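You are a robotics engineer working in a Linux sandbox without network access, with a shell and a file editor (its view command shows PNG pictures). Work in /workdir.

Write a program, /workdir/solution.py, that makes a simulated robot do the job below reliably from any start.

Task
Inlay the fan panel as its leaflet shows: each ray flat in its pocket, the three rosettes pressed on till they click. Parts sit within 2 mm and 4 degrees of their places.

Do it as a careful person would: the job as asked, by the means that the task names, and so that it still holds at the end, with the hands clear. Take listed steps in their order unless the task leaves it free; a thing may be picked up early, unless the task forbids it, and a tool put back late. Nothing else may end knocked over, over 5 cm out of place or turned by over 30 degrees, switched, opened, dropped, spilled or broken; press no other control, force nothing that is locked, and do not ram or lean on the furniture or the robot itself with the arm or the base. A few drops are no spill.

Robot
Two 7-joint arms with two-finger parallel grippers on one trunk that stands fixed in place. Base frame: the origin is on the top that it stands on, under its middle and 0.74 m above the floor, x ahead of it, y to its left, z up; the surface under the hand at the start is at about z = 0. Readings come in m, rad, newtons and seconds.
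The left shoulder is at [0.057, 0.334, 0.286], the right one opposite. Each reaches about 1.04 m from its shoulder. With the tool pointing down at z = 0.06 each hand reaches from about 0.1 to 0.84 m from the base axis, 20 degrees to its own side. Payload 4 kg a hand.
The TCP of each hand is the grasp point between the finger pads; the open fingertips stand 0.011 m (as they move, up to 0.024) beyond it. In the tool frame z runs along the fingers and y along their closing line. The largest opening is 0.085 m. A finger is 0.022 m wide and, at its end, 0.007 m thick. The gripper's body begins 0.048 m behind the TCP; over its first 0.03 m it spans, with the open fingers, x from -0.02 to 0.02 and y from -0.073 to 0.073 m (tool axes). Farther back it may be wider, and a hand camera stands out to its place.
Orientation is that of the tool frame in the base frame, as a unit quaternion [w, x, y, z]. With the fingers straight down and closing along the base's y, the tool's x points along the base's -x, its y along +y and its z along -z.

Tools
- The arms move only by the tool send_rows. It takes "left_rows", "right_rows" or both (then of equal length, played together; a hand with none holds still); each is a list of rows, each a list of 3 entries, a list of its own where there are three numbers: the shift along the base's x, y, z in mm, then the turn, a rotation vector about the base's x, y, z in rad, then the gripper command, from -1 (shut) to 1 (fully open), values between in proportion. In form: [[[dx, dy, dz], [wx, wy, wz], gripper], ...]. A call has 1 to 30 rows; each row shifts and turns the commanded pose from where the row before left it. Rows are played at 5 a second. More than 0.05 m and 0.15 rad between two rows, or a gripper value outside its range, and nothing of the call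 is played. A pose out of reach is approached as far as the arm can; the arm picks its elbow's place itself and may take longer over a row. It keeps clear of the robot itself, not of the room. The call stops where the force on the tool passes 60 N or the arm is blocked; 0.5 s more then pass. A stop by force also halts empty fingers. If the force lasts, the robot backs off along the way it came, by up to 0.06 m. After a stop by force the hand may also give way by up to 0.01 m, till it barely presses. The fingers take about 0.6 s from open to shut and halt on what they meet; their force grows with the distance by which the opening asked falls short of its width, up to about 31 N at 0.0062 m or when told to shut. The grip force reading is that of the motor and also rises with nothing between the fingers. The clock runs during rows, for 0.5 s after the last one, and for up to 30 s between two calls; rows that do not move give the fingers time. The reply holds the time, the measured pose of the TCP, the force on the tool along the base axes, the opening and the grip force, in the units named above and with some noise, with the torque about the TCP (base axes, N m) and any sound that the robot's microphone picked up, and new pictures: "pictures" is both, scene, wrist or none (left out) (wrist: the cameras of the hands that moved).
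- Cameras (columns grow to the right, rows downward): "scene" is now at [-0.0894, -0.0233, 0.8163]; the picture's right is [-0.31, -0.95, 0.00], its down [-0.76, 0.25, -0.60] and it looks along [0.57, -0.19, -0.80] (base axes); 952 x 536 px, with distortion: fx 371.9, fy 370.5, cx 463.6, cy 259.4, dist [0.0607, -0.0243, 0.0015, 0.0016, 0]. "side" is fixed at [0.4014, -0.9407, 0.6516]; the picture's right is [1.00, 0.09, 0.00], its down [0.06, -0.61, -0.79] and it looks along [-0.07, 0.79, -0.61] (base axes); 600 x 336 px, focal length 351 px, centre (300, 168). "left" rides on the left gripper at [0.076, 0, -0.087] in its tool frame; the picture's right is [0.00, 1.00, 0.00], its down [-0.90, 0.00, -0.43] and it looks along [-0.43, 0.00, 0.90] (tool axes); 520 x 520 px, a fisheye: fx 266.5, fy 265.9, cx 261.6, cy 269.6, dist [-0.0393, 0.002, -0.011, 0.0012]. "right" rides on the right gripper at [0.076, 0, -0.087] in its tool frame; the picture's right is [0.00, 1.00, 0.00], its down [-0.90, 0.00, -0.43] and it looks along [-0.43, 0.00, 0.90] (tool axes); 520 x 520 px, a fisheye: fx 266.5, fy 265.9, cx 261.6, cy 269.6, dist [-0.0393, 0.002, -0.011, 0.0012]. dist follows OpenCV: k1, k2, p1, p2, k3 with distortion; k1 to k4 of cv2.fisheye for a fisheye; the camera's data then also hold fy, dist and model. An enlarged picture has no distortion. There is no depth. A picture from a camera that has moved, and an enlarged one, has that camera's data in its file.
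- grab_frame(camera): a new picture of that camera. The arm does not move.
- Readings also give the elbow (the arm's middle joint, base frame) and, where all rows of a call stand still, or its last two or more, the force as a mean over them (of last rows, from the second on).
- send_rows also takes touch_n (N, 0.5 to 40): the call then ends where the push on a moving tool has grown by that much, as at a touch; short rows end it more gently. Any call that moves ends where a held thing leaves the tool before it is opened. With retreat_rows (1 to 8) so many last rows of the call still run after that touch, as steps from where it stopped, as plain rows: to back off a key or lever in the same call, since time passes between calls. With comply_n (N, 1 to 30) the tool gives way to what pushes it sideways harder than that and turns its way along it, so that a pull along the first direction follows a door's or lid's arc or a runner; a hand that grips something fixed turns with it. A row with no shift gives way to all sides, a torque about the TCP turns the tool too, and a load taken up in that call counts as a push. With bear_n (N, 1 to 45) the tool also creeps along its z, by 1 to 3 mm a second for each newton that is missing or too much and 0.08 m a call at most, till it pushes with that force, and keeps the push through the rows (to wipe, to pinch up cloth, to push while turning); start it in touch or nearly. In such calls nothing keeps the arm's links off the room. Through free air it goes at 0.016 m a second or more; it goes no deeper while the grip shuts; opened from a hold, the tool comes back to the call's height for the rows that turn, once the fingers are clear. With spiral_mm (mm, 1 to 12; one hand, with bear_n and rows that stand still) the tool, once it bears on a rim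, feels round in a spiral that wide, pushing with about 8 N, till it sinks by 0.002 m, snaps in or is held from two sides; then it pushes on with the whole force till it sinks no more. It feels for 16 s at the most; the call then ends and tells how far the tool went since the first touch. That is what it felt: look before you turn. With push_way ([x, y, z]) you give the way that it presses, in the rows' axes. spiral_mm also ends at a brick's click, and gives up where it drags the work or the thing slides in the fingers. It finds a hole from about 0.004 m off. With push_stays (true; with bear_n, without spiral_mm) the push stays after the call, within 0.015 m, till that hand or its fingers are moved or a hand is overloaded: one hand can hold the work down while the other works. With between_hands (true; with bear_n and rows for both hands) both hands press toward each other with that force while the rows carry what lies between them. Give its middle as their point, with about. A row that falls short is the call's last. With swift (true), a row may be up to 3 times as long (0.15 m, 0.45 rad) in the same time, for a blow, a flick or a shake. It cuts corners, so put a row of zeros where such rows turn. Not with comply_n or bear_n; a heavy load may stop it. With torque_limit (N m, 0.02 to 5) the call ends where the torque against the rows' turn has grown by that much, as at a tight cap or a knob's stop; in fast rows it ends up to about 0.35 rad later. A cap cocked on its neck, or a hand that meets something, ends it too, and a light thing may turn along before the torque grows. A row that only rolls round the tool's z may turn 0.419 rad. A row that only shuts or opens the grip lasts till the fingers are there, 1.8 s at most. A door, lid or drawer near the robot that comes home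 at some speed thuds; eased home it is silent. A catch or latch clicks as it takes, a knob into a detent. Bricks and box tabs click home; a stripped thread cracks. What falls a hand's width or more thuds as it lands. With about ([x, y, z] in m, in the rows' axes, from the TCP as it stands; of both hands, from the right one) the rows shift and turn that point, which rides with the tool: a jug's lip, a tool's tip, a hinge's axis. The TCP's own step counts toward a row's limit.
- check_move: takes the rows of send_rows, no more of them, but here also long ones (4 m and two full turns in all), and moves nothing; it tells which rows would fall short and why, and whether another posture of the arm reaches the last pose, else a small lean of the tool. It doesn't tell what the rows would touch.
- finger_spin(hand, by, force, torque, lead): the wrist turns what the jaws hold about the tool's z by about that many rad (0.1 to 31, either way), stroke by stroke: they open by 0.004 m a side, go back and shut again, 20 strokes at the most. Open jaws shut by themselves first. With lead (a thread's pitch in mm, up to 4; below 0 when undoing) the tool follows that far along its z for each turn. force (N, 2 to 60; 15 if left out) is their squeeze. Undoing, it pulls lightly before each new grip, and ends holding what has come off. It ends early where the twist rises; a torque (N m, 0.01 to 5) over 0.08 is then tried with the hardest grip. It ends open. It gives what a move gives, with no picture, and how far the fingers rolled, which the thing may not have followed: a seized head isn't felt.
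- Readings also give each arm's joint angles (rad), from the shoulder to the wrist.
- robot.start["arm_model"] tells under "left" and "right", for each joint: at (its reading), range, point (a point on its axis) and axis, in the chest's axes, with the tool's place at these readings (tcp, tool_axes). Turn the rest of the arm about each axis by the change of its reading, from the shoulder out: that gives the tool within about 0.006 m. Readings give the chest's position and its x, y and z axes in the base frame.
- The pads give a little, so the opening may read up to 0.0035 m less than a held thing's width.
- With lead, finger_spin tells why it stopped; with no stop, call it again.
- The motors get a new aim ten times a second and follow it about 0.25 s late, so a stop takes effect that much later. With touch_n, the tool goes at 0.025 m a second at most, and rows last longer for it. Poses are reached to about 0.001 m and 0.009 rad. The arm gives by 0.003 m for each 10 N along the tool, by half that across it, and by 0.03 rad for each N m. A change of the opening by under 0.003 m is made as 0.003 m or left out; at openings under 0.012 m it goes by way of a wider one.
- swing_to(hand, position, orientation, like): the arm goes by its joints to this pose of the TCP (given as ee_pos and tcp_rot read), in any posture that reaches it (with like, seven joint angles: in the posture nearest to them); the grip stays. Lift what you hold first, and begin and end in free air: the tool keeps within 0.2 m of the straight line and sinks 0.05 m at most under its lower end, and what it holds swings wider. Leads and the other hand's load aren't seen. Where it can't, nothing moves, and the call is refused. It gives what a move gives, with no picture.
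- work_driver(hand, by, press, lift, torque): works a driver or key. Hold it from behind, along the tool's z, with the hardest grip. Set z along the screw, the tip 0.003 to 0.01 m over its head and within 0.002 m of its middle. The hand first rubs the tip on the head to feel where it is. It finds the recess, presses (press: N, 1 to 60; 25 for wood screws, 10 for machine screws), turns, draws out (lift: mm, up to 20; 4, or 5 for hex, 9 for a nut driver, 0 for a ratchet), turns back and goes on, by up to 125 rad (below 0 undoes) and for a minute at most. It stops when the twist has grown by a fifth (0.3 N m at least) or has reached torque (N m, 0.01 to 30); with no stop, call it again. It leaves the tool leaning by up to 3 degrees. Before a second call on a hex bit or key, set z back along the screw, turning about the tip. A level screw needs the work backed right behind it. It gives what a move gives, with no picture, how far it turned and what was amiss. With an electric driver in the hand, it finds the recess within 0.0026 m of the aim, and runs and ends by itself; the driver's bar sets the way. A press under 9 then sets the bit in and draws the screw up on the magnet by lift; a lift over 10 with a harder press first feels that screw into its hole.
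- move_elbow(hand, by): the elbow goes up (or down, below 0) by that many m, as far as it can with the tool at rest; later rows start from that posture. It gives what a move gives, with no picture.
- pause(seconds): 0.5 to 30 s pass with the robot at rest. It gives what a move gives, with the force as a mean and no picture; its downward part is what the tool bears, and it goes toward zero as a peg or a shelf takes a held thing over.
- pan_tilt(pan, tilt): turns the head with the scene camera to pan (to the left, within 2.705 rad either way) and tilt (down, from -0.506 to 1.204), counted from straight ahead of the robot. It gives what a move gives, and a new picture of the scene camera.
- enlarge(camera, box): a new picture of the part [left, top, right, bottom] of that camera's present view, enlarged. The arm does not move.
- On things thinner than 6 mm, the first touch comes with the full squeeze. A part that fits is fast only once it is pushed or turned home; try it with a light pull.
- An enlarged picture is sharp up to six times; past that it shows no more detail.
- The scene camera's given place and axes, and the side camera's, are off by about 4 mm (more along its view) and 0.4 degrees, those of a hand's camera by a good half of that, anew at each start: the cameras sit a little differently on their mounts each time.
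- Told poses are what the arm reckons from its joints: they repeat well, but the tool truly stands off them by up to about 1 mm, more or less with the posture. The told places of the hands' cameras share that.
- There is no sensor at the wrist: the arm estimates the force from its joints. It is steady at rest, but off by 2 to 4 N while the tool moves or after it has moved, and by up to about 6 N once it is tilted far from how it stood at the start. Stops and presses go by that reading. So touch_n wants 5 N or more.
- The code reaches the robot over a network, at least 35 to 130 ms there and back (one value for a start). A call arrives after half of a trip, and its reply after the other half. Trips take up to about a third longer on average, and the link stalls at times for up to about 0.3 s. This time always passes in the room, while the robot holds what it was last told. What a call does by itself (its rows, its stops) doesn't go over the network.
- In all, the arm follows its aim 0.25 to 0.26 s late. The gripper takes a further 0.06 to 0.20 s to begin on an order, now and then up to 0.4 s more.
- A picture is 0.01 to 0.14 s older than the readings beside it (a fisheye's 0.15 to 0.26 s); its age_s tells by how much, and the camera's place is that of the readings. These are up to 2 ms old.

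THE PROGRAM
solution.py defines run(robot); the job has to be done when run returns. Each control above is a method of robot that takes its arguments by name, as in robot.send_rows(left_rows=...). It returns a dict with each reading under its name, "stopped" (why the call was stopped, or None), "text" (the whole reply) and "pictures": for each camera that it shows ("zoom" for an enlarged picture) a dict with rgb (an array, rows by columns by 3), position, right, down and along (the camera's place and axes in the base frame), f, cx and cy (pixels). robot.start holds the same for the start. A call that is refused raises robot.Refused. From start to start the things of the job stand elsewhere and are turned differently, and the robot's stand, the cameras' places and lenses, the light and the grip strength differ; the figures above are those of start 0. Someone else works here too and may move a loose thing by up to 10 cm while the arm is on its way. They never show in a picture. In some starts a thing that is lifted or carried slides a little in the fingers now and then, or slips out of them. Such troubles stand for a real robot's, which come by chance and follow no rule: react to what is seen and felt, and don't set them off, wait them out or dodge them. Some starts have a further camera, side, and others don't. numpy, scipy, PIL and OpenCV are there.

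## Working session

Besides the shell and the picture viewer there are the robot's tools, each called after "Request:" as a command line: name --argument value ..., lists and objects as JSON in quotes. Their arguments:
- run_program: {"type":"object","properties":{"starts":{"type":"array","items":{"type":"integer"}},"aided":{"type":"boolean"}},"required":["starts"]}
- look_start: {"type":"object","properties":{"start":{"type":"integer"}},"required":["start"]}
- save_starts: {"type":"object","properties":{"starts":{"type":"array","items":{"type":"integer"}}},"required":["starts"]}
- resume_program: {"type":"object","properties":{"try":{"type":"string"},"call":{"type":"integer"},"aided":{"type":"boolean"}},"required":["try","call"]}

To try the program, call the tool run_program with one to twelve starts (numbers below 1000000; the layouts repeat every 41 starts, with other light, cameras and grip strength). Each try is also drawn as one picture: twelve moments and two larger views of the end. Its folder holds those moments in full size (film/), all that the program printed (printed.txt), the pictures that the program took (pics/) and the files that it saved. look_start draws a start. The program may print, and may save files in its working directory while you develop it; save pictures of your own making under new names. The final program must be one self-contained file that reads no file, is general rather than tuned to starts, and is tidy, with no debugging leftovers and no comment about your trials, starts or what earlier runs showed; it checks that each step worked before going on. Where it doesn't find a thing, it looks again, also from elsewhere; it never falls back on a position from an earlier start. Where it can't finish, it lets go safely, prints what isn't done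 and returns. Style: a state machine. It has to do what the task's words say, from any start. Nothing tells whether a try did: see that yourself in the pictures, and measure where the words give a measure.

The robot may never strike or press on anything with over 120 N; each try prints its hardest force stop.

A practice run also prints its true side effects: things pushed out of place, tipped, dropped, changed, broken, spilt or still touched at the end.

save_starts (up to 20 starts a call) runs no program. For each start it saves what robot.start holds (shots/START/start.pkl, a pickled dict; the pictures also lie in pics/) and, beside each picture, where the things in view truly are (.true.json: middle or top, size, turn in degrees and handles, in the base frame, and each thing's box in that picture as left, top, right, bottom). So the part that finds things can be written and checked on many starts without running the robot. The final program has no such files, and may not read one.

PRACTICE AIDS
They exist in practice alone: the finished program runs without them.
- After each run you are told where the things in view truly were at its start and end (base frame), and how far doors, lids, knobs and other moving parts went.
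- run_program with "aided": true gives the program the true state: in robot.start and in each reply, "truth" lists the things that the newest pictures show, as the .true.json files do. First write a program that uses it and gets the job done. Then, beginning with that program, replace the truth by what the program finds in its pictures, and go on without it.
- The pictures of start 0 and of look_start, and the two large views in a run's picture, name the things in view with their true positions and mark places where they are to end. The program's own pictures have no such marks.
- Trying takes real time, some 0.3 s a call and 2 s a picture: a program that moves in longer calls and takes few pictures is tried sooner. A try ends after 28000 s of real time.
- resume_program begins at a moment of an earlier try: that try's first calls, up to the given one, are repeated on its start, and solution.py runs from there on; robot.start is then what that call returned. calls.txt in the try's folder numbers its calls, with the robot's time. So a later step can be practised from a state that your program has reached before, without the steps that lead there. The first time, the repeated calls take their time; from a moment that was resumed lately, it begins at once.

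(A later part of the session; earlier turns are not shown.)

View /workdir/v.png

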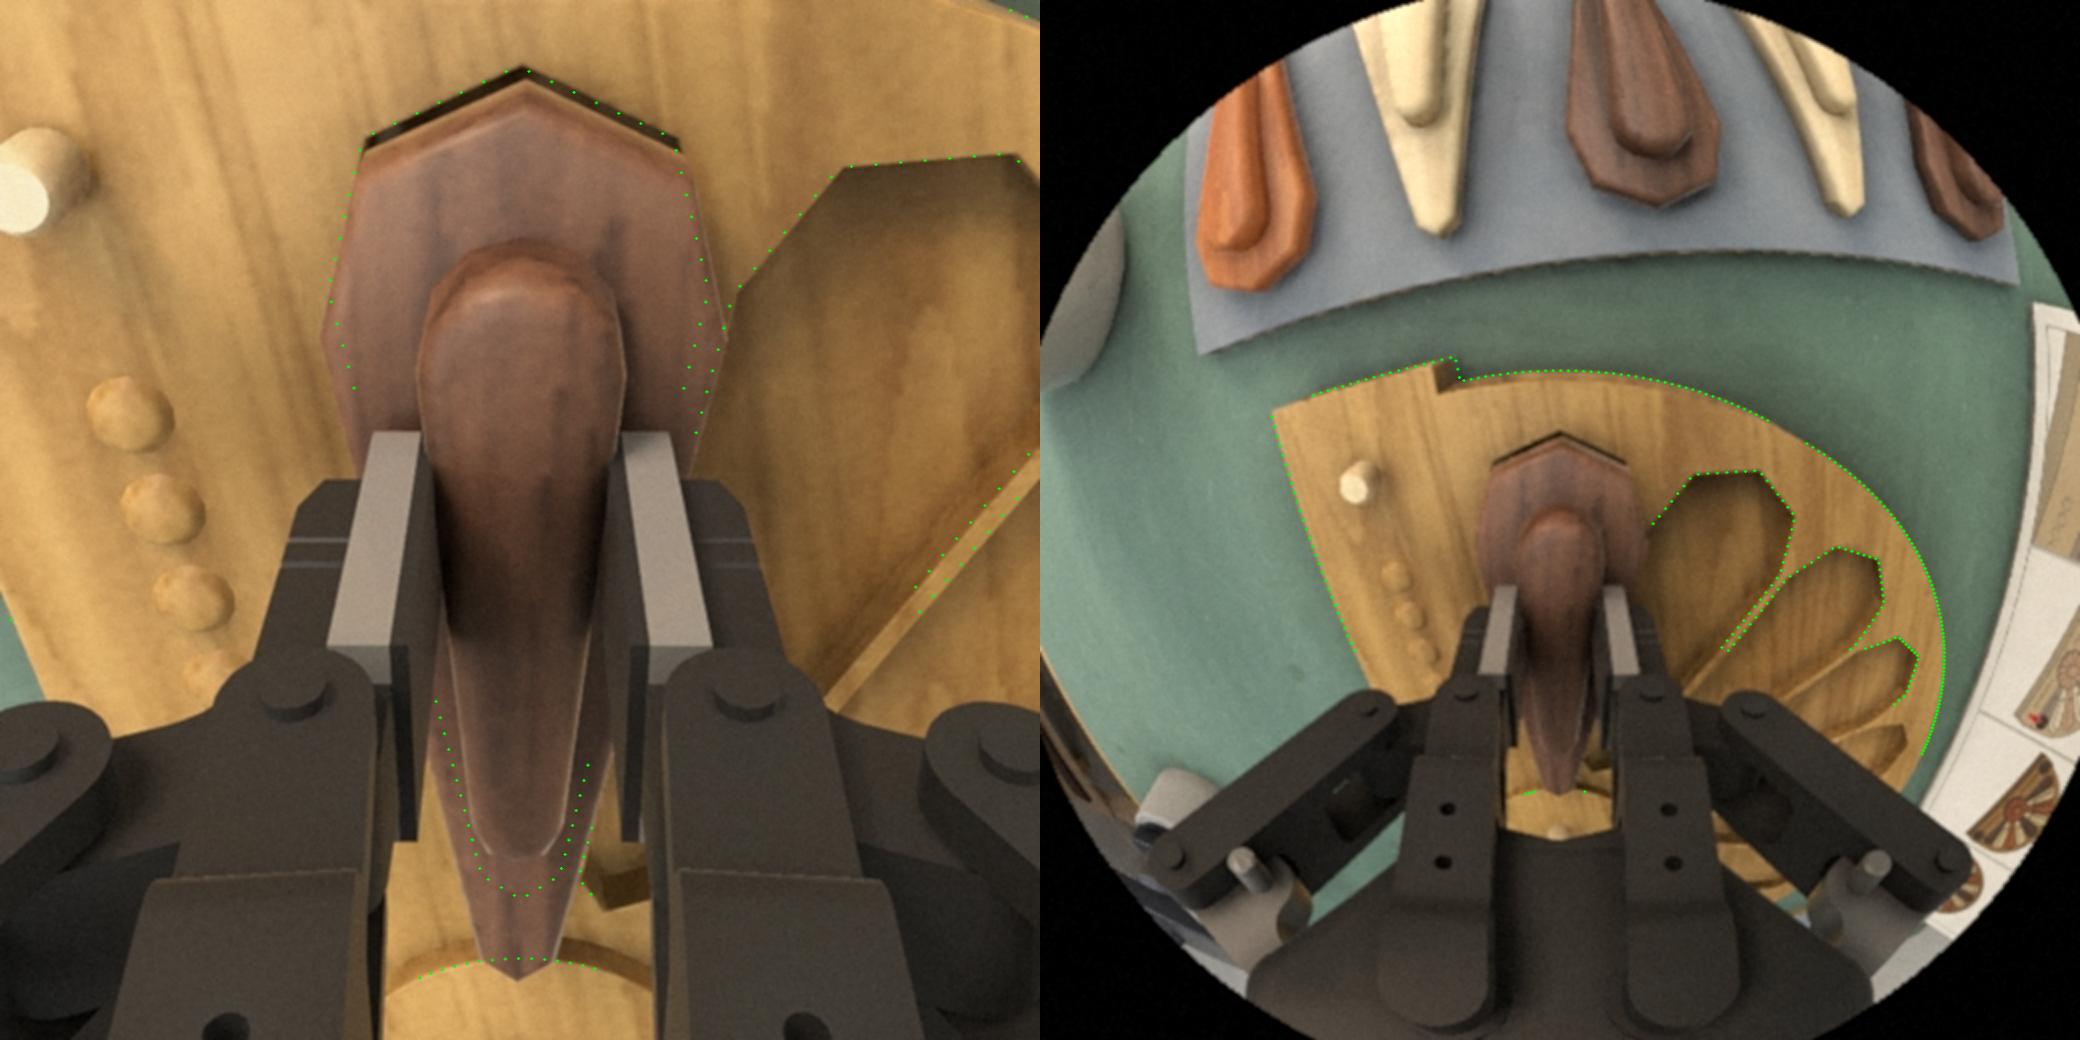

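```bash
cd /workdir && wc -l main.py && sed -n 1,420p main.py
```

```text
1184 main.py
"""Inlay the fan panel: nine rays into their pockets, then three rosettes onto their pegs.

Everything is found with the hand cameras, by fitting the known shapes to the edges in a picture.
A held part and the panel are measured from the same camera place, so that the errors of arm and
camera cancel where it counts. Lengths are in mm, angles in rad, poses are 4 x 4 matrices.
"""
from dataclasses import dataclass
from functools import partial

import cv2
import numpy as np
from numpy.linalg import inv, norm
from scipy.optimize import least_squares
from scipy.spatial.transform import Rotation


# ------------------------------------------------------------------ geometry

def frame(shift=(0, 0, 0), turn=(0, 0, 0)):
    pose = np.eye(4)
    pose[:3, :3] = Rotation.from_rotvec(turn).as_matrix()
    pose[:3, 3] = shift
    return pose


def level(x=0, y=0, z=0, yaw=0):
    return frame((x, y, z), (0, 0, yaw))


def raised(pose, by):
    return level(z=by) @ pose


def put(pose, points):
    return np.asarray(points, float) @ pose[:3, :3].T + pose[:3, 3]


def turn_of(pose):
    return Rotation.from_matrix(pose[:3, :3]).as_rotvec()


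def yaw_of(pose):
    return np.arctan2(pose[1, 0], pose[0, 0])


def tilt_of(pose):
    return np.arccos(np.clip(pose[2, 2], -1, 1))


def wrap(angle, period=2 * np.pi):
    return (angle + period / 2) % period - period / 2


def gap(a, b):
    """Distance and angle between two poses."""
    between = inv(a) @ b
    return norm(between[:3, 3]), norm(turn_of(between))


def circle(x, y, radius, count=32):
    angles = np.arange(count) * 2 * np.pi / count
    return np.c_[x + radius * np.cos(angles), y + radius * np.sin(angles)]


def mirrored(half):
    """Anticlockwise outline from its lower half, given from the left end to the right end."""
    half = np.array(half, float)
    return np.vstack([half, half[-2:0:-1] * (1, -1)])


def inset(outline, by):
    side = np.roll(outline, -1, 0) - outline
    after = side[:, ::-1] * (-1, 1) / norm(side, axis=1, keepdims=True)
    before = np.roll(after, 1, 0)
    return outline + by * (after + before) / (1 + (after * before).sum(1, keepdims=True))


def layers(*rings):
    """Corners of a convex solid from its (outline, height) rings."""
    return np.vstack([np.c_[outline, np.full(len(outline), z)] for outline, z in rings])


def block(xs, ys, zs):
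    return np.array([(x, y, z) for x in np.linspace(*xs, 3) for y in np.linspace(*ys, 3) for z in zs])


def along_sides(corners, counts):
    """Points and directions along a closed line, so many on each of its sides."""
    sides = np.roll(corners, -1, 0) - corners
    index = np.repeat(np.arange(len(corners)), counts)
    share = (np.arange(len(index)) - (np.cumsum(counts) - counts)[index] + 0.5) / counts[index]
    return corners[index] + share[:, None] * sides[index], sides[index]


ANY, DARKER_INSIDE, NEW_MATERIAL = range(3)     # what marks an edge in a picture
EDGE = np.dtype([("point", float, 3), ("direction", float, 3), ("kind", int), ("wall", float), ("weight", float)])


def edge_samples(points, directions, kind, wall=0.0, weight=1.0):
    """Points on an edge; wall is the height of a face that rises from it to a second edge."""
    samples = np.zeros(len(points), EDGE)
    for name, value in zip(EDGE.names, (points, directions, kind, wall, weight)):
        samples[name] = value
    return samples


# ------------------------------------------------------------------ the kit

DOWN = np.diag([-1.0, 1.0, -1.0, 1.0])      # the tool pointing down, at no yaw
FINGER_REACH = 23.5                         # nearly shut fingertips, beyond the TCP
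PART_HEIGHT = 23.0
BOARD_TOP, POCKET_FLOOR, PANEL_TOP, HUB_TOP, PEG_HEIGHT = 9.0, 20.0, 27.0, 32.0, 10.0


@dataclass(eq=False)
class Shape:
    """A part in its own frame, whose origin is the middle of its underside."""
    name: str
    outline: np.ndarray
    body: list              # convex solids
    wall: float             # the height of the body's upright side
    handle: np.ndarray      # the ridge or boss that the fingers take
    width: float            # of the handle where it is taken
    shoulder: float         # the height down to which the fingertips may go
    entry: float            # how far over its home it first meets the panel
    petals: int             # 1 for a ray

    def edges(self, view, pose):
        """Samples of the silhouettes of body and handle."""
        solids = self.body + [self.handle]
        covered = view.cover([put(pose, solid) for solid in solids])
        found = []
        for solid in solids:
            pixels = view.pixels(put(pose, solid))
            hull = cv2.convexHull(pixels.astype(np.float32), returnPoints=False)[:, 0]
            lengths = norm(np.roll(pixels[hull], -1, 0) - pixels[hull], axis=1)
            points, directions = along_sides(solid[hull], np.ceil(lengths / 5).astype(int).clip(0, 150))
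            at, outward = view.across(pose, points, directions)
            outer = view.pick(covered, at + 2.5 * outward) == 0
            samples = edge_samples(points, directions, np.where(outer, NEW_MATERIAL, ANY),
                                   (self.wall - points[:, 2]).clip(0), np.where(outer, 1.0, 0.4))
            found.append(samples[points[:, 2] > self.shoulder + 3 if solid is self.handle else outer])
        return np.concatenate(found)

    def solids(self, pose):
        return [put(pose, solid) for solid in self.body + [self.handle]]

    def apart(self, pose, other):
        """The most by which the outline at one pose stands beside that at another, seen from above."""
        rim = layers((self.outline, 0))
        return norm((put(pose, rim) - put(other, rim))[:, :2], axis=1).max()

    def grips(self):
        """(lean in degrees, pose of the tool in the part's frame) for each way to take the handle."""
        headings = (0, np.pi) if self.petals == 1 else np.arange(12) * np.pi / 6
        for heading in headings:
            for lean in (0, 5, -5, 10, -10, 15, -15, 20, -20, 26, -26):
                tool = level(yaw=heading) @ frame(turn=(0, np.radians(lean), 0)) @ DOWN
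                along = 0 if self.petals > 1 else np.clip(18 + 50 * tool[0, 2], 18, 36)
                tip = (along, 0, self.shoulder + 8 * abs(np.sin(np.radians(lean))))
                yield lean, frame(tip) @ tool @ level(z=-FINGER_REACH)


def ray_shape():
    outline = mirrored([(-62.5, 0), (-57.95, -5.36), (36.35, -21.97), (54.6, -17.1), (62.5, 0)])
    plate = layers((inset(outline, 1.2), 0), (outline, 2), (outline, 10), (inset(outline, 1.6), 12))
    ridge = layers(*[(circle(x, 0, radius - less, 12), z) for x, radius in ((-21.5, 5.5), (38.2, 10.5))
                     for z, less in ((12, 0), (20.3, 0), (22, 0.4), (PART_HEIGHT, 3))])
    return Shape("ray", outline, [plate], 10, ridge, width=20, shoulder=13.2, entry=PANEL_TOP - POCKET_FLOOR, petals=1)


def rosette_shape(name, petals, radii, boss):
    angles = np.linspace(-1, 1, 9) * np.pi / petals
    radii = np.r_[radii[:0:-1], radii]
    rims = [np.c_[radii * np.cos(angles + turn), radii * np.sin(angles + turn)]
            for turn in np.arange(petals) * 2 * np.pi / petals]
    wedges = [np.vstack([rim, np.roll(rim[[0, -1]], 1, 0) * -0.2]) for rim in rims]
    knob = layers(*[(circle(0, 0, boss * share), z)
                    for z, share in ((4.5, 1), (17.6, 1), (21, 0.72), (PART_HEIGHT, 0.35))])
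    return Shape(name, np.vstack(rims), [layers((wedge, 0), (wedge, 4.5)) for wedge in wedges], 4.5, knob,
                 width=2 * boss, shoulder=9.8, entry=PEG_HEIGHT, petals=petals)


RAY = ray_shape()
LARGE = rosette_shape("large rosette", 12, [47.1, 46.7, 45.5, 43.6, 41.5], 15.0)
SMALL = rosette_shape("small rosette", 8, [21.15, 20.95, 20.4, 19.6, 18.6], 9.6)

# The panel's frame has its origin on the table under the hub; the fan opens toward +y.
POCKET_ANGLES = np.radians(np.arange(10, 180, 20))
POCKET = mirrored([(36.44, 0), (41.38, -5.84), (136.11, -22.51), (154.61, -17.49), (162.8, 0)])
PANEL_OUTLINE = np.vstack([circle(0, 0, 176, 120)[:61], [(-184, 0), (-184, -52), (184, -52), (184, 0)]])
PANEL_MIDDLE = (0, 60, PANEL_TOP)


def rim_samples(corners, kind):
    lengths = norm(np.roll(corners, -1, 0) - corners, axis=1)
    return edge_samples(*along_sides(corners, np.ceil(lengths / 3).astype(int)), kind)


POCKET_RIMS = [rim_samples(put(level(yaw=angle), layers((POCKET, PANEL_TOP))), DARKER_INSIDE)
               for angle in POCKET_ANGLES]
HUB_RIM = rim_samples(layers((circle(0, 0, 30, 48), HUB_TOP)), ANY)
PANEL_RIM = rim_samples(layers((PANEL_OUTLINE, PANEL_TOP)), NEW_MATERIAL)


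def panel_edges(view, pose, inlaid=()):
    """Samples of the rims of hub and pockets and of the panel's silhouette, where no inlaid part hides them."""
    rim = PANEL_RIM.copy()
    facing = np.cross(rim["direction"], put(inv(pose), view.pose[:3, 3]) - rim["point"])[:, 2] < 0
    rim["point"][facing, 2], rim["wall"][facing] = 0, PANEL_TOP
    samples = np.concatenate(POCKET_RIMS + [HUB_RIM, rim])
    hidden = view.cover([solid for place in inlaid for solid in place.shape.solids(pose @ place.pose)], margin=2)
    return samples[view.pick(hidden, view.pixels(put(pose, samples["point"]))) == 0]


@dataclass(eq=False)
class Place:
    """Where a part belongs, in the panel's frame."""
    name: str
    step: int               # in the leaflet
    shape: Shape
    wood: str
    pose: np.ndarray
    filled: bool = False
    attempts: int = 0

    def poses(self, panel):
        """The poses of the part at home, one for each petal that may point along the panel."""
        petals = self.shape.petals
        return [panel @ self.pose @ level(yaw=2 * np.pi * k / petals) for k in range(petals)]

    def miss(self, panel, pose):
        """How far a part at this pose is from home: sideways, upward, and its angle."""
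        home = min(self.poses(panel), key=lambda home: gap(home, pose)[1])
        off = inv(home) @ pose
        return norm(off[:2, 3]), off[2, 3], norm(turn_of(off))


def leaflet_places():
    woods = "walnut lime cherry lime walnut lime cherry lime walnut".split()
    steps = {"walnut": 2, "cherry": 3, "lime": 4}
    places = [Place(f"{wood} ray in pocket {k + 1}", steps[wood], RAY, wood,
                    level(yaw=angle) @ level(99.7, 0, POCKET_FLOOR))
              for k, (wood, angle) in enumerate(zip(woods, POCKET_ANGLES))]
    places.append(Place("large rosette", 5, LARGE, "cherry", level(0, 0, HUB_TOP)))
    places += [Place(f"{side} small rosette", 6, SMALL, "walnut", level(x, -27, PANEL_TOP))
               for side, x in (("right", 158), ("left", -158))]
    return places


@dataclass(eq=False)
class Part:
    shape: Shape
    wood: str
    pose: np.ndarray
    support: float = 0.0    # the share of its outline that the picture bore out


# ------------------------------------------------------------------ seeing

# Tones (log green, log red/green, log green/blue), counted from that of the oak panel.
TONES = {"walnut": (-0.7, 0.04, -0.28), "cherry": (-0.35, 0.25, -0.03), "lime": (0.24, -0.12, -0.22),
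         "oak": (-0.1, 0.0, 0.0), "shaded oak": (-0.7, 0.05, 0.08), "table": (-0.2, -0.41, -0.28),
         "board": (-0.05, -0.28, -0.5), "paper": (0.5, -0.17, -0.36), "grey": (-1.0, -0.19, -0.39),
         "yellow": (0.1, 0.0, 0.7)}
TONE_SPREAD = (0.35, 0.06, 0.1)
OPPONENT = np.array([[0.3, 0.5, 0.2], [1.2, -1.2, 0], [0.5, 0.5, -1.0]], np.float32)
NUDGES = [frame(nudge[:3], nudge[3:]) for nudge in 1e-4 * np.eye(6)]
CELL = 3.0                                  # mm for each cell of a view from above


def tones(rgb):
    logs = np.log(np.asarray(rgb, np.float32) + 4)
    return np.stack([logs[..., 1], logs[..., 0] - logs[..., 1], logs[..., 1] - logs[..., 2]], -1)


def unlikeness(seen, material):
    return (((seen - TONES[material]) / TONE_SPREAD) ** 2).sum(-1)


def likeness(rgb, oak):
    """For each material, how likely it is that the colours show it."""
    seen = tones(rgb) - oak
    misfit = np.array([unlikeness(seen, material) for material in TONES])
    weights = np.exp((misfit.min(0) - misfit) / 2)
    return dict(zip(TONES, (weights / weights.sum(0)).astype(np.float32)))


def camera_pose(picture):
    axes = np.array([picture["right"], picture["down"], picture["along"]], float).T
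    return frame(1000 * np.array(picture["position"]), Rotation.from_matrix(axes).as_rotvec())


def project(lens, points):
    """Pixels of points that are given in the camera's frame."""
    flat = points[..., :2] / np.maximum(points[..., 2:], 1.0)
    if lens.get("model") == "fisheye":
        radius = np.maximum(norm(flat, axis=-1, keepdims=True), 1e-9)
        angle = np.arctan(radius).clip(0, 1.25)
        flat = flat / radius * angle * np.polyval([*lens["dist"][::-1], 1], angle ** 2)
    return flat * (lens["f"], lens.get("fy", lens["f"])) + (lens["cx"], lens["cy"])


def gripper_solids(tool, opening):
    """Blocks that hold the fingers and their links at this opening."""
    half = opening / 2
    tip = 24 - 52.5 * (1 - np.sqrt(1 - ((half - 4.8) / 57.15) ** 2))
    blocks = [block((-12, 12), (half - 1, half + 8), (tip - 40, tip + 1)),
              block((-9, 9), (half, half + 15), (tip - 40, tip - 3)),
              block((-15, 15), (half - 1, half + 22), (tip - 52, tip - 32)),
              block((-21, 21), (half / 2 + 5, half / 2 + 28), (-75, tip - 47)),
              block((-21, 21), (half / 2 + 28, half / 2 + 52), (-75, tip - 47)),
              block((-30, 38), (0, 45), (-90, -66))]
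    blocks += [corners * (1, -1, 1) for corners in blocks]
    return [put(tool, corners) for corners in blocks]


class View:
    """A picture of a hand camera, with what is known to stand in the way masked out."""

    def __init__(self, picture, hand):
        self.lens = picture
        self.rgb = np.ascontiguousarray(picture["rgb"])
        self.told = camera_pose(picture)
        self.pose = self.told @ hand.camera_error
        self.inverse = inv(self.pose)
        self.colours = cv2.GaussianBlur(self.rgb.astype(np.float32) @ OPPONENT.T, (0, 0), 0.8)
        self.hues = cv2.GaussianBlur(np.ascontiguousarray(tones(self.rgb)[..., 1:]), (0, 0), 1.1)
        height, width = self.rgb.shape[:2]
        self.clear = np.zeros((height, width), np.uint8)
        self.clear[4:-4, 4:-4] = 1
        if picture.get("model") == "fisheye":
            rows, columns = np.ogrid[:height, :width]
            self.clear[np.hypot(columns - picture["cx"], rows - picture["cy"]) > 0.93 * picture["f"]] = 0
        self.hide(gripper_solids(hand.pose, hand.opening))

    def pixels(self, points):
        return project(self.lens, put(self.inverse, points))

    def pick(self, image, pixels):
        """The image's values at these pixels; 0 outside of it."""
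        height, width = image.shape[:2]
        columns, rows = np.rint(pixels).astype(int).T
        inside = (columns >= 0) & (columns < width) & (rows >= 0) & (rows < height)
        return image[rows.clip(0, height - 1), columns.clip(0, width - 1)] * inside

    def cover(self, solids, margin=0):
        """A mask of the convex solids, grown by so many pixels."""
        mask = np.zeros_like(self.clear)
        for solid in solids:
            hull = cv2.convexHull(np.rint(self.pixels(solid).clip(-4000, 4000) * 4).astype(np.int32))
            cv2.fillConvexPoly(mask, hull, 1, shift=2)
        return cv2.dilate(mask, np.ones((2 * margin + 1,) * 2, np.uint8))

    def hide(self, solids):
        self.clear[self.cover(solids, margin=3) > 0] = 0

    def across(self, pose, points, directions):
        """Where points of a line appear, and the line's normal there."""
        at = self.pixels(put(pose, points))
        step = directions / norm(directions, axis=1, keepdims=True) * 0.05
        tangent = self.pixels(put(pose, points + step)) - at
        return at, tangent[:, ::-1] * (1, -1) / (norm(tangent, axis=1, keepdims=True) + 1e-12)

    @staticmethod
    def slopes(image, at, normal, offsets):
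        """The image's change along each normal, at each of the offsets."""
        tangent = normal[:, ::-1] * (-1, 1)
        offsets = np.r_[offsets[0] - 0.5, offsets, offsets[-1] + 0.5]
        grid = (at[:, None, None] + offsets[:, None, None] * normal[:, None, None]
                + np.arange(-2, 3)[:, None] * tangent[:, None, None]).reshape(len(at), -1, 2)
        profile = cv2.remap(image, grid.astype(np.float32), None, cv2.INTER_CUBIC,
                            borderMode=cv2.BORDER_REPLICATE).reshape(len(at), len(offsets), 5, -1).mean(2)
        return profile[:, 2:] - profile[:, :-2]

    def seek(self, pose, samples, reach):
        """The samples in sight, with their pixels, their normals, and the offset and strength of their edges."""
        at, normal = self.across(pose, samples["point"], samples["direction"])
        seen = self.pick(self.clear, at) > 0
        samples, at, normal = samples[seen], at[seen], normal[seen]
        if len(samples) < 25:
            return None
        offsets = np.arange(-reach - 0.5, reach + 0.51, 0.5)
        kind = samples["kind"][:, None]
        slope = self.slopes(self.colours, at, normal, offsets)
        size = np.where(kind == DARKER_INSIDE, (-slope[..., 0]).clip(0), norm(slope, axis=2))
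        wall_top = self.pixels(put(pose, samples["point"] + samples["wall"][:, None] * (0, 0, 1)))
        hue, second = (norm(self.slopes(self.hues, line, normal, offsets), axis=2) for line in (at, wall_top))
        merit = np.where(kind == NEW_MATERIAL, np.sqrt(size) * (hue + np.minimum(second, 2 * hue)), size)
        before, peak, after = size[:, :-2], size[:, 1:-1], size[:, 2:]
        merit = merit[:, 1:-1] * (peak > before) * (peak >= after) * np.exp(-0.5 * (offsets[1:-1] / reach) ** 2)
        best = np.arange(len(at)), merit.argmax(1)
        fine = 0.25 * (before - after)[best] / np.minimum((before - 2 * peak + after)[best], -1e-6)
        real = (merit[best] > 0) & ((kind[:, 0] != NEW_MATERIAL) | (hue[:, 1:-1][best] > 0.012))
        return samples, at, normal, offsets[1:-1][best[1]] + fine.clip(-0.5, 0.5), peak[best] * real

    def from_above(self, z):
        """The picture laid on the level z: colours, where they count, and each cell's place."""
        span = np.arange(-1.05, 1.05, CELL / (self.pose[2, 3] - z)) * (self.pose[2, 3] - z)
        xs, ys = np.meshgrid(span + self.pose[0, 3], span + self.pose[1, 3])
        places = np.stack([xs, ys, np.full_like(xs, z)], -1)
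        grid = self.pixels(places).astype(np.float32)
        rgb = cv2.remap(cv2.GaussianBlur(self.rgb, (0, 0), 0.7), grid, None, cv2.INTER_LINEAR)
        return rgb, cv2.remap(self.clear, grid, None, cv2.INTER_NEAREST).astype(np.float32), places


def fit(view, edges, start, spread, reaches):
    """Move a pose till its edges lie on the picture's, held to the start by the spread of each axis.

    Gives the pose and the share of the visible outline that has an edge under it.
    """
    pose, support = start, 0.0
    prior = np.diag(1 / np.square(spread, dtype=float))
    for reach in reaches:
        found = view.seek(pose, edges(view, pose), reach)
        if found is None:
            return start, 0.0
        samples, at, normal, offset, strength = found
        slopes = np.stack([((view.pixels(put(pose @ nudge, samples["point"])) - at) * normal).sum(1) / 1e-4
                           for nudge in NUDGES], 1)
```

```bash
cd /workdir && sed -n 420,800p main.py
```

```text
                           for nudge in NUDGES], 1)
        drift = inv(start) @ pose
        pull = prior @ np.r_[drift[:3, 3], turn_of(drift)]
        step = np.zeros(6)
        for scale in np.maximum(reach * np.array([1, 0.5, 0.3, 0.2, 0.2]), 0.4):
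            weight = samples["weight"] * (strength / 8).clip(0, 1) / (1 + ((offset - slopes @ step) / scale) ** 2)
            weighted = slopes.T * weight / max(1.0, scale) ** 2
            step = np.linalg.solve(weighted @ slopes + prior, weighted @ offset - pull)
        pose = pose @ frame(step[:3], step[3:])
        hits = (np.abs(offset - slopes @ step) < 0.9) & (strength > 2.5)
        support = np.average(hits, weights=samples["weight"] ** 3)
    return pose, support


def best_of(fits):
    return max(fits, key=lambda fitted: fitted[1])


def matches(mask, valid, outline, angles, cell, border):
    """For each cell, how well the outline set there encloses the mask, and at which of the angles."""
    half = int((norm(outline, axis=1).max() + border) / cell) + 2
    evidence = ((mask - 0.3) * valid).astype(np.float32)
    best, turned = np.full(mask.shape, -1, np.float32), np.zeros(mask.shape)
    for angle in angles:
        corners = put(level(yaw=angle), layers((outline, 0)))[:, :2] / cell + half
        inside = cv2.fillPoly(np.zeros((2 * half + 1,) * 2, np.uint8), [np.rint(corners * 8).astype(np.int32)],
                              1, shift=3)
        distance = cv2.distanceTransform(1 - inside, cv2.DIST_L2, 3) * cell
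        around = (distance > 0) & (distance <= border)
        score = cv2.filter2D(evidence, -1, inside / inside.sum() - around / around.sum(),
                             borderType=cv2.BORDER_CONSTANT)
        turned[score > best] = angle
        best = np.maximum(best, score)
    return best, turned


def fit_panel(view, guess, inlaid=(), spread=(10, 10, 0.1, 0.001, 0.001, 0.1), reaches=(6, 4, 2, 2)):
    """The panel's pose near the guess, and its support."""
    return fit(view, partial(panel_edges, inlaid=inlaid), guess, spread, reaches)


def find_panel(view, inlaid):
    """The panel's pose wherever it lies in the view, or None."""
    rgb, valid, places = (image[::2, ::2] for image in view.from_above(PANEL_TOP))
    warmth = tones(rgb)[..., 1:].sum(-1)
    wooden = np.clip((warmth - np.percentile(warmth[valid > 0], 15) - 0.2) / 0.15, 0, 1)
    score, turned = matches(wooden, valid, PANEL_OUTLINE - PANEL_MIDDLE[:2], np.radians(np.arange(0, 360, 4)),
                            2 * CELL, 16)
    cell = np.unravel_index(score.argmax(), score.shape)
    guess = level(*places[cell], turned[cell]) @ frame(np.negative(PANEL_MIDDLE))
    spread = (20, 20, 5, 0.01, 0.01, 0.1)
    near, _ = fit_panel(view, guess, inlaid, spread, (10, 8, 6, 4))
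    pose, support = best_of(fit_panel(view, near @ level(yaw=np.radians(20 * pockets)), inlaid, spread)
                            for pockets in range(-4, 5))
    return pose if support > 0.75 else None


def find_leaflet(views, oak):
    """The middle of the leaflet's foot, a wide edge with paper behind it and none before, or None."""
    best = 0.45, None
    kernel = np.zeros((int(LEAFLET_WIDTH / CELL) | 1, 25), np.float32)
    kernel[:, 14:] = 1 / kernel[:, 14:].size
    for view in views:
        rgb, valid, places = view.from_above(0)
        paper = likeness(rgb, oak)["paper"] * valid
        behind, before = (cv2.filter2D(paper, -1, side, borderType=cv2.BORDER_CONSTANT)
                          for side in (kernel, kernel[:, ::-1].copy()))
        score = behind - before
        cell = np.unravel_index(score.argmax(), score.shape)
        if score[cell] > best[0]:
            best = score[cell], places[cell]
    return best[1]


def wood_at(view, shape, pose, oak):
    """The wood that the view shows on a part at this pose, or None."""
    spots = np.vstack([layers((shape.outline * share, 10)) for share in (0.2, 0.35, 0.5, 0.65, 0.8)])
    pixels = view.pixels(put(pose, spots))
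    columns, rows = np.rint(pixels[view.pick(view.clear, pixels) > 0]).astype(int).T
    if len(rows) < 5:
        return None
    seen = tones(np.median(view.rgb[rows, columns], 0)) - oak
    misfit, wood = min((unlikeness(seen, wood), wood) for wood in ("walnut", "cherry", "lime"))
    return wood if misfit < 12 else None


def on_panel(panel, point, margin=0.0):
    x, y, _ = put(inv(panel), point)
    return cv2.pointPolygonTest(PANEL_OUTLINE.astype(np.float32), (x, y), True) > -margin


def find_parts(view, kinds, oak, panel):
    """The parts of these (shape, wood) kinds that a wide view shows."""
    rgb, valid, places = view.from_above(BOARD_TOP + 11)
    masks, parts = likeness(rgb, oak), []
    for shape, wood in kinds:
        angles = np.arange(0, 2 * np.pi, np.radians(6)) if shape is RAY else np.arange(4) * np.pi / 2 / shape.petals
        score, turned = matches(masks[wood], valid, shape.outline, angles, CELL, 10)
        for _ in range(8):
            cell = np.unravel_index(score.argmax(), score.shape)
            if score[cell] < 0.4:
                break
            middle, eye = places[cell], view.pose[:3, 3]
            ground = PANEL_TOP if on_panel(panel, middle) else BOARD_TOP
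            middle = middle + (eye - middle) * (ground - BOARD_TOP) / (eye[2] - middle[2])
            guess = level(*middle[:2], ground, turned[cell])
            pose, support = fit(view, shape.edges, guess, (10, 10, 4, 0.15, 0.1, 0.2), (6, 4, 3, 2, 2))
            if support > 0.7 and wood_at(view, shape, pose, oak) == wood:
                parts.append(Part(shape, wood, pose, support))
            score[norm(places - places[cell], axis=-1) < 28] = -1
    return parts


def fit_part(view, shape, guess, spread):
    """Pose and support of a part near the guess in a close view; other tilts are tried if need be."""
    scale = view.lens["f"] / put(view.inverse, guess[:3, 3])[2]
    reaches = [*np.rint(np.clip(scale * np.array([5, 3.5, 2, 1.2]), 3, 36)), 3, 2, 2]
    best = best_of(fit(view, shape.edges, guess, spread, reaches[first:]) for first in (3, 0))
    for turn in ((0.35, 0, 0), (-0.35, 0, 0), (0, 0.15, 0), (0, -0.15, 0), (0, 0, 0.15), (0, 0, -0.15)):
        if best[1] > 0.85:
            break
        start = guess @ frame((0, 0, 8), turn) @ level(z=-8)
        best = best_of([best, fit(view, shape.edges, start, spread, reaches)])
    return best


def outline_miss(view, shape, pose):
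    """By how many mm the picture's edges stand off a part's outline at this pose, in the worst stretch."""
    samples = shape.edges(view, pose)
    scale = view.lens["f"] / put(view.inverse, pose[:3, 3])[2]
    found = view.seek(pose, samples[samples["kind"] == NEW_MATERIAL], np.rint(2.6 * scale))
    if found is None:
        return np.inf
    samples, _, _, offset, strength = found
    misses = np.where(strength > 2.5, np.abs(offset) / scale, 3)
    x, y, _ = samples["point"].T
    stretches = np.digitize(x, (-56, -10, 38) if shape is RAY else (0,)) * 2 + (y > 0)
    return max(np.median(misses[stretches == stretch]) for stretch in set(stretches)
               if (stretches == stretch).sum() > 3)


# ------------------------------------------------------------------ moving

WRIST = (0, 0, -310)                        # the wrist's centre in the tool's frame
WRIST_RANGE = (252, 718)                    # its distances from the shoulder that the elbow allows
LANE_X = 330.0                              # out of the shoulders' dead zones, short of the leaflet
LEAFLET_WIDTH, LEAFLET_HEIGHT, LEAFLET_DEPTH, LEAFLET_SLOPE = 420.0, 265.0, 195.0, 0.6
COLUMNS = np.array([(15, 0, 58, 130), (60, 330, 52, 330), (60, -330, 52, 330)])     # x, y, radius, height
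HAND_BALLS = np.array([(0, 0, 5, 22), (0, 35, -45, 30), (0, -35, -45, 30), (76, 0, -90, 28),
                       (-58, 0, -100, 28), (45, 0, -155, 50), (0, 0, -150, 48), (0, 0, -230, 48),
                       (0, 0, -310, 58)], float)


def clearance(tools, leaflet, load=None):
    """The least room between a hand at these poses, with its load, and the leaflet, wall and robot."""
    balls = HAND_BALLS if load is None else np.vstack([HAND_BALLS, np.c_[load, np.full(len(load), 5)]])
    x, y, z = np.concatenate([put(tool, balls[:, :3]) for tool in tools]).T
    rooms = [np.maximum(np.hypot(x - cx, y - cy) - radius, z - height) for cx, cy, radius, height in COLUMNS]
    if leaflet is not None:
        face = (leaflet[0] + LEAFLET_SLOPE * z - x) / np.hypot(1, LEAFLET_SLOPE)
        rooms.append(np.max([face, np.abs(y - leaflet[1]) - LEAFLET_WIDTH / 2, z - LEAFLET_HEIGHT], 0))
        rooms.append(leaflet[0] + LEAFLET_DEPTH - x)
    return (np.min(rooms, 0) - np.tile(balls[:, 3], len(tools))).min()


class Hand:
    """One arm with its gripper and camera."""

    def __init__(self, robot, name):
        self.robot, self.name = robot, name
        self.side = 1 if name == "left" else -1
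        self.shoulder = np.array([60.0, 330.0 * self.side, 286.0])
        self.camera_error = np.eye(4)
        self.oak = None
        self.parked = False
        self.clicked = False
        self.grip = 1.0
        self.yaw = 0.0
        self.read(robot.start)
        self.lens = robot.start["pictures"].get(name) or robot.grab_frame(camera=name)["pictures"][name]
        self.mount = inv(self.pose) @ camera_pose(self.lens)

    def read(self, reply):
        self.reply = reply
        self.clicked |= "snap" in str(reply.get("heard")) or "click" in str(reply.get("heard"))
        w, x, y, z = reply[f"{self.name}_tcp_rot"]
        self.pose = frame(1000 * np.array(reply[f"{self.name}_ee_pos"]), Rotation.from_quat((x, y, z, w)).as_rotvec())
        self.opening = 1000 * reply[f"{self.name}_grip_width"]
        self.yaw += wrap(self.split(self.pose)[1] - self.yaw)

    @staticmethod
    def split(pose):
        """A tool pose as its lean from straight down (a rotation vector) and its yaw."""
        axis = np.cross((0, 0, -1), pose[:3, 2])
        lean = axis / max(norm(axis), 1e-12) * np.arccos(np.clip(-pose[2, 2], -1, 1))
        return lean, yaw_of(frame(turn=-lean) @ pose @ DOWN)

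    def winding(self, pose):
        """The yaw by which to reach a pose, and how far that winds the wrist from mid-range."""
        x, y, _ = put(pose, WRIST) - self.shoulder
        middle = np.arctan2(y, x) + 2.7 * self.side
        wound = wrap(self.split(pose)[1] - middle)
        return middle + wound, abs(wound)

    def reaches(self, pose):
        return WRIST_RANGE[0] < norm(put(pose, WRIST) - self.shoulder) < WRIST_RANGE[1]

    def path(self, start, yaw, goals, step, swing=0.13):
        """Poses from the start through the goals, no more than step and swing apart, and the last yaw."""
        poses = []
        for goal in goals:
            (lean, _), (goal_lean, goal_yaw) = self.split(start), self.split(goal)
            turn = wrap(goal_yaw - yaw)
            if abs(turn) > 0.35:
                turn = self.winding(goal)[0] - yaw
            shift = goal[:3, 3] - start[:3, 3]
            count = int(max(norm(shift) / step, (abs(turn) + norm(goal_lean - lean)) / swing)) + 1
            poses += [frame(start[:3, 3] + share * shift, lean + share * (goal_lean - lean))
                      @ level(yaw=yaw + share * turn) @ DOWN for share in np.arange(1, count + 1) / count]
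            start, yaw = goal, yaw + turn
        return poses, yaw

    def route(self, start, yaw, goal, leaflet, load=None):
        """Goals that lead to a pose: straight, or by way of the free lane where that has more room."""
        def in_lane(pose):
            return level(x=LANE_X - pose[0, 3]) @ pose

        def merit(goals):
            poses = self.path(start, yaw, goals, 30, 0.25)[0]
            return min(clearance(poses, leaflet, load), 20) - 10 * sum(not self.reaches(pose) for pose in poses)

        return max(([goal], [in_lane(start), goal], [in_lane(goal), goal], [in_lane(start), in_lane(goal), goal]),
                   key=lambda goals: merit(goals) - len(goals))

    def rows(self, poses):
        return [[(after[:3, 3] - before[:3, 3]).tolist(), turn_of(after @ inv(before)).tolist(), self.grip]
                for before, after in zip([self.pose] + poses, poses)]

    def can_follow(self, goals):
        rows = self.rows(self.path(self.pose, self.yaw, goals, 400, 0.8)[0])
        try:
            return "fall short" not in self.robot.check_move(**{f"{self.name}_rows": rows})["text"]
        except self.robot.Refused:
            return False

    def send(self, rows, **options):
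        self.parked = False
        self.read(self.robot.send_rows(**{f"{self.name}_rows": rows}, **options))
        return self.reply["stopped"] is None

    def still(self, count):
        return [[[0, 0, 0], [0, 0, 0], self.grip]] * count

    def move(self, *goals, step=35, **options):
        """Go through the goals and come to rest; tells whether the hand arrived."""
        poses = self.path(self.pose, self.yaw, goals, step)[0]
        while poses:
            leg, poses = poses[:22], poses[22:]
            going = self.send(self.rows(leg) + self.still(0 if poses else 1), **options)
            distance, angle = gap(self.pose, leg[-1])
            if not going or distance > 6 or angle > 0.05:
                return False
        return True

    def open_to(self, opening):
        self.grip = float(np.clip(opening / 42.5 - 1, -1, 1))
        self.send(self.still(3))

    def view(self, picture):
        self.pose = camera_pose(picture) @ inv(self.mount)
        return View(picture, self)

    def wide_view(self):
        return self.view(self.robot.grab_frame(camera=self.name)["pictures"][self.name])

    def close_view(self, shape, pose, margin):
        """An enlarged view of a part at this pose."""
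        rim = shape.outline * (1 + margin / norm(shape.outline, axis=1, keepdims=True))
        points = put(pose, layers((rim, 0), (rim * 0.8, PART_HEIGHT)))
        pixels = project(self.lens, put(inv(self.pose @ self.mount @ self.camera_error), points))
        size = np.array(self.lens["rgb"].shape[1::-1])
        low = np.clip(pixels.min(0), 0, size - 60)
        high = np.clip(pixels.max(0), low + 50, size - 1)
        reply = self.robot.enlarge(camera=self.name, box=[int(value) for value in (*low, *high)])
        return self.view(reply["pictures"]["zoom"])


def calibrate(sightings):
    """The camera's error on its mount, and the panel's pose, from (told camera pose, panel in camera) pairs.

    The third value is the largest disagreement that is left between the sightings.
    """
    marks = layers((circle(0, 60, 110, 6), PANEL_TOP))
    first = sightings[0][0] @ sightings[0][1]

    def unpack(values):
        return frame(values[:3], values[3:6]), level(*values[6:8], 0, values[8])

    def misfit(values):
        error, panel = unpack(values)
        return np.concatenate([(put(told @ error @ seen, marks) - put(panel, marks)).ravel()
                               for told, seen in sightings] + [values[:6] * (0.1, 0.1, 0.1, 40, 40, 40)])

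    solved = least_squares(misfit, np.r_[np.zeros(6), first[:2, 3], yaw_of(first)], x_scale="jac")
    return *unpack(solved.x), np.abs(solved.fun[:-6]).max()


# ------------------------------------------------------------------ the job

HOVER = 45.0                                # over a grip, for looking
CARRY_Z = 62.0                              # a carried part's underside clears all that is inlaid
LOOK_Z, PARK_Z = 240.0, 300.0
MOST_ATTEMPTS, MOST_STEPS = 7, 600
LYING = (15, 15, 6, 0.3, 0.2, 0.3)          # how far a fit may move a part that lies loose
HELD = (6, 6, 4, 0.15, 0.15, 0.15)          # and one between the fingers


class Stuck(Exception):
    """The job can't go on."""


@dataclass(eq=False)
class Plan:
    hand: Hand
    part: Part
    place: Place
    grip: np.ndarray        # the tool in the part's frame
    petal: int              # which of the place's poses the part is to take
    cost: float

    @property
    def pick(self):
        return self.part.pose @ self.grip

    @property
    def held(self):
        """The part's pose while it is in the fingers."""
        return self.hand.pose @ inv(self.grip)

    def home(self, panel):
        return self.place.poses(panel)[self.petal]


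class Job:
    """The state machine: each state is a method that returns the next one, or None at the end."""

    def __init__(self, robot):
        self.robot = robot
        self.hands = [Hand(robot, "right"), Hand(robot, "left")]
        self.places = leaflet_places()
        self.panel = None
        self.leaflet = None
        self.loose = []
        self.plan = None
        self.holding = False
        self.searches = 0

    def run(self):
        state = self.find_panel
        try:
            for _ in range(MOST_STEPS):
                state = state()
                if state is None:
                    break
        except (Stuck, self.robot.Refused) as reason:
            print(f"Stopping: {reason}")
        self.let_go()
        missing = [place.name for place in self.places if not place.filled]
        print("Not done: " + ", ".join(missing) if missing else "The fan panel is inlaid.")

    # ---- helpers

    def travel(self, hand, goal, load=None):
        """Bring a hand to a pose, never lower on the way than at the higher end."""
        top = max(hand.pose[2, 3], goal[2, 3]) if load is not None else max(min(hand.pose[2, 3], 130), goal[2, 3], 105)
        return hand.move(*self.way(hand, hand.pose, hand.yaw, goal, min(top, 130), load))

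    def way(self, hand, start, yaw, goal, floor, load=None):
        """Goals from a start to a pose that cross the table with the TCP at the floor's height or over."""
        distance, angle = gap(start, goal)
        if distance < 25 and angle < 0.3:
```

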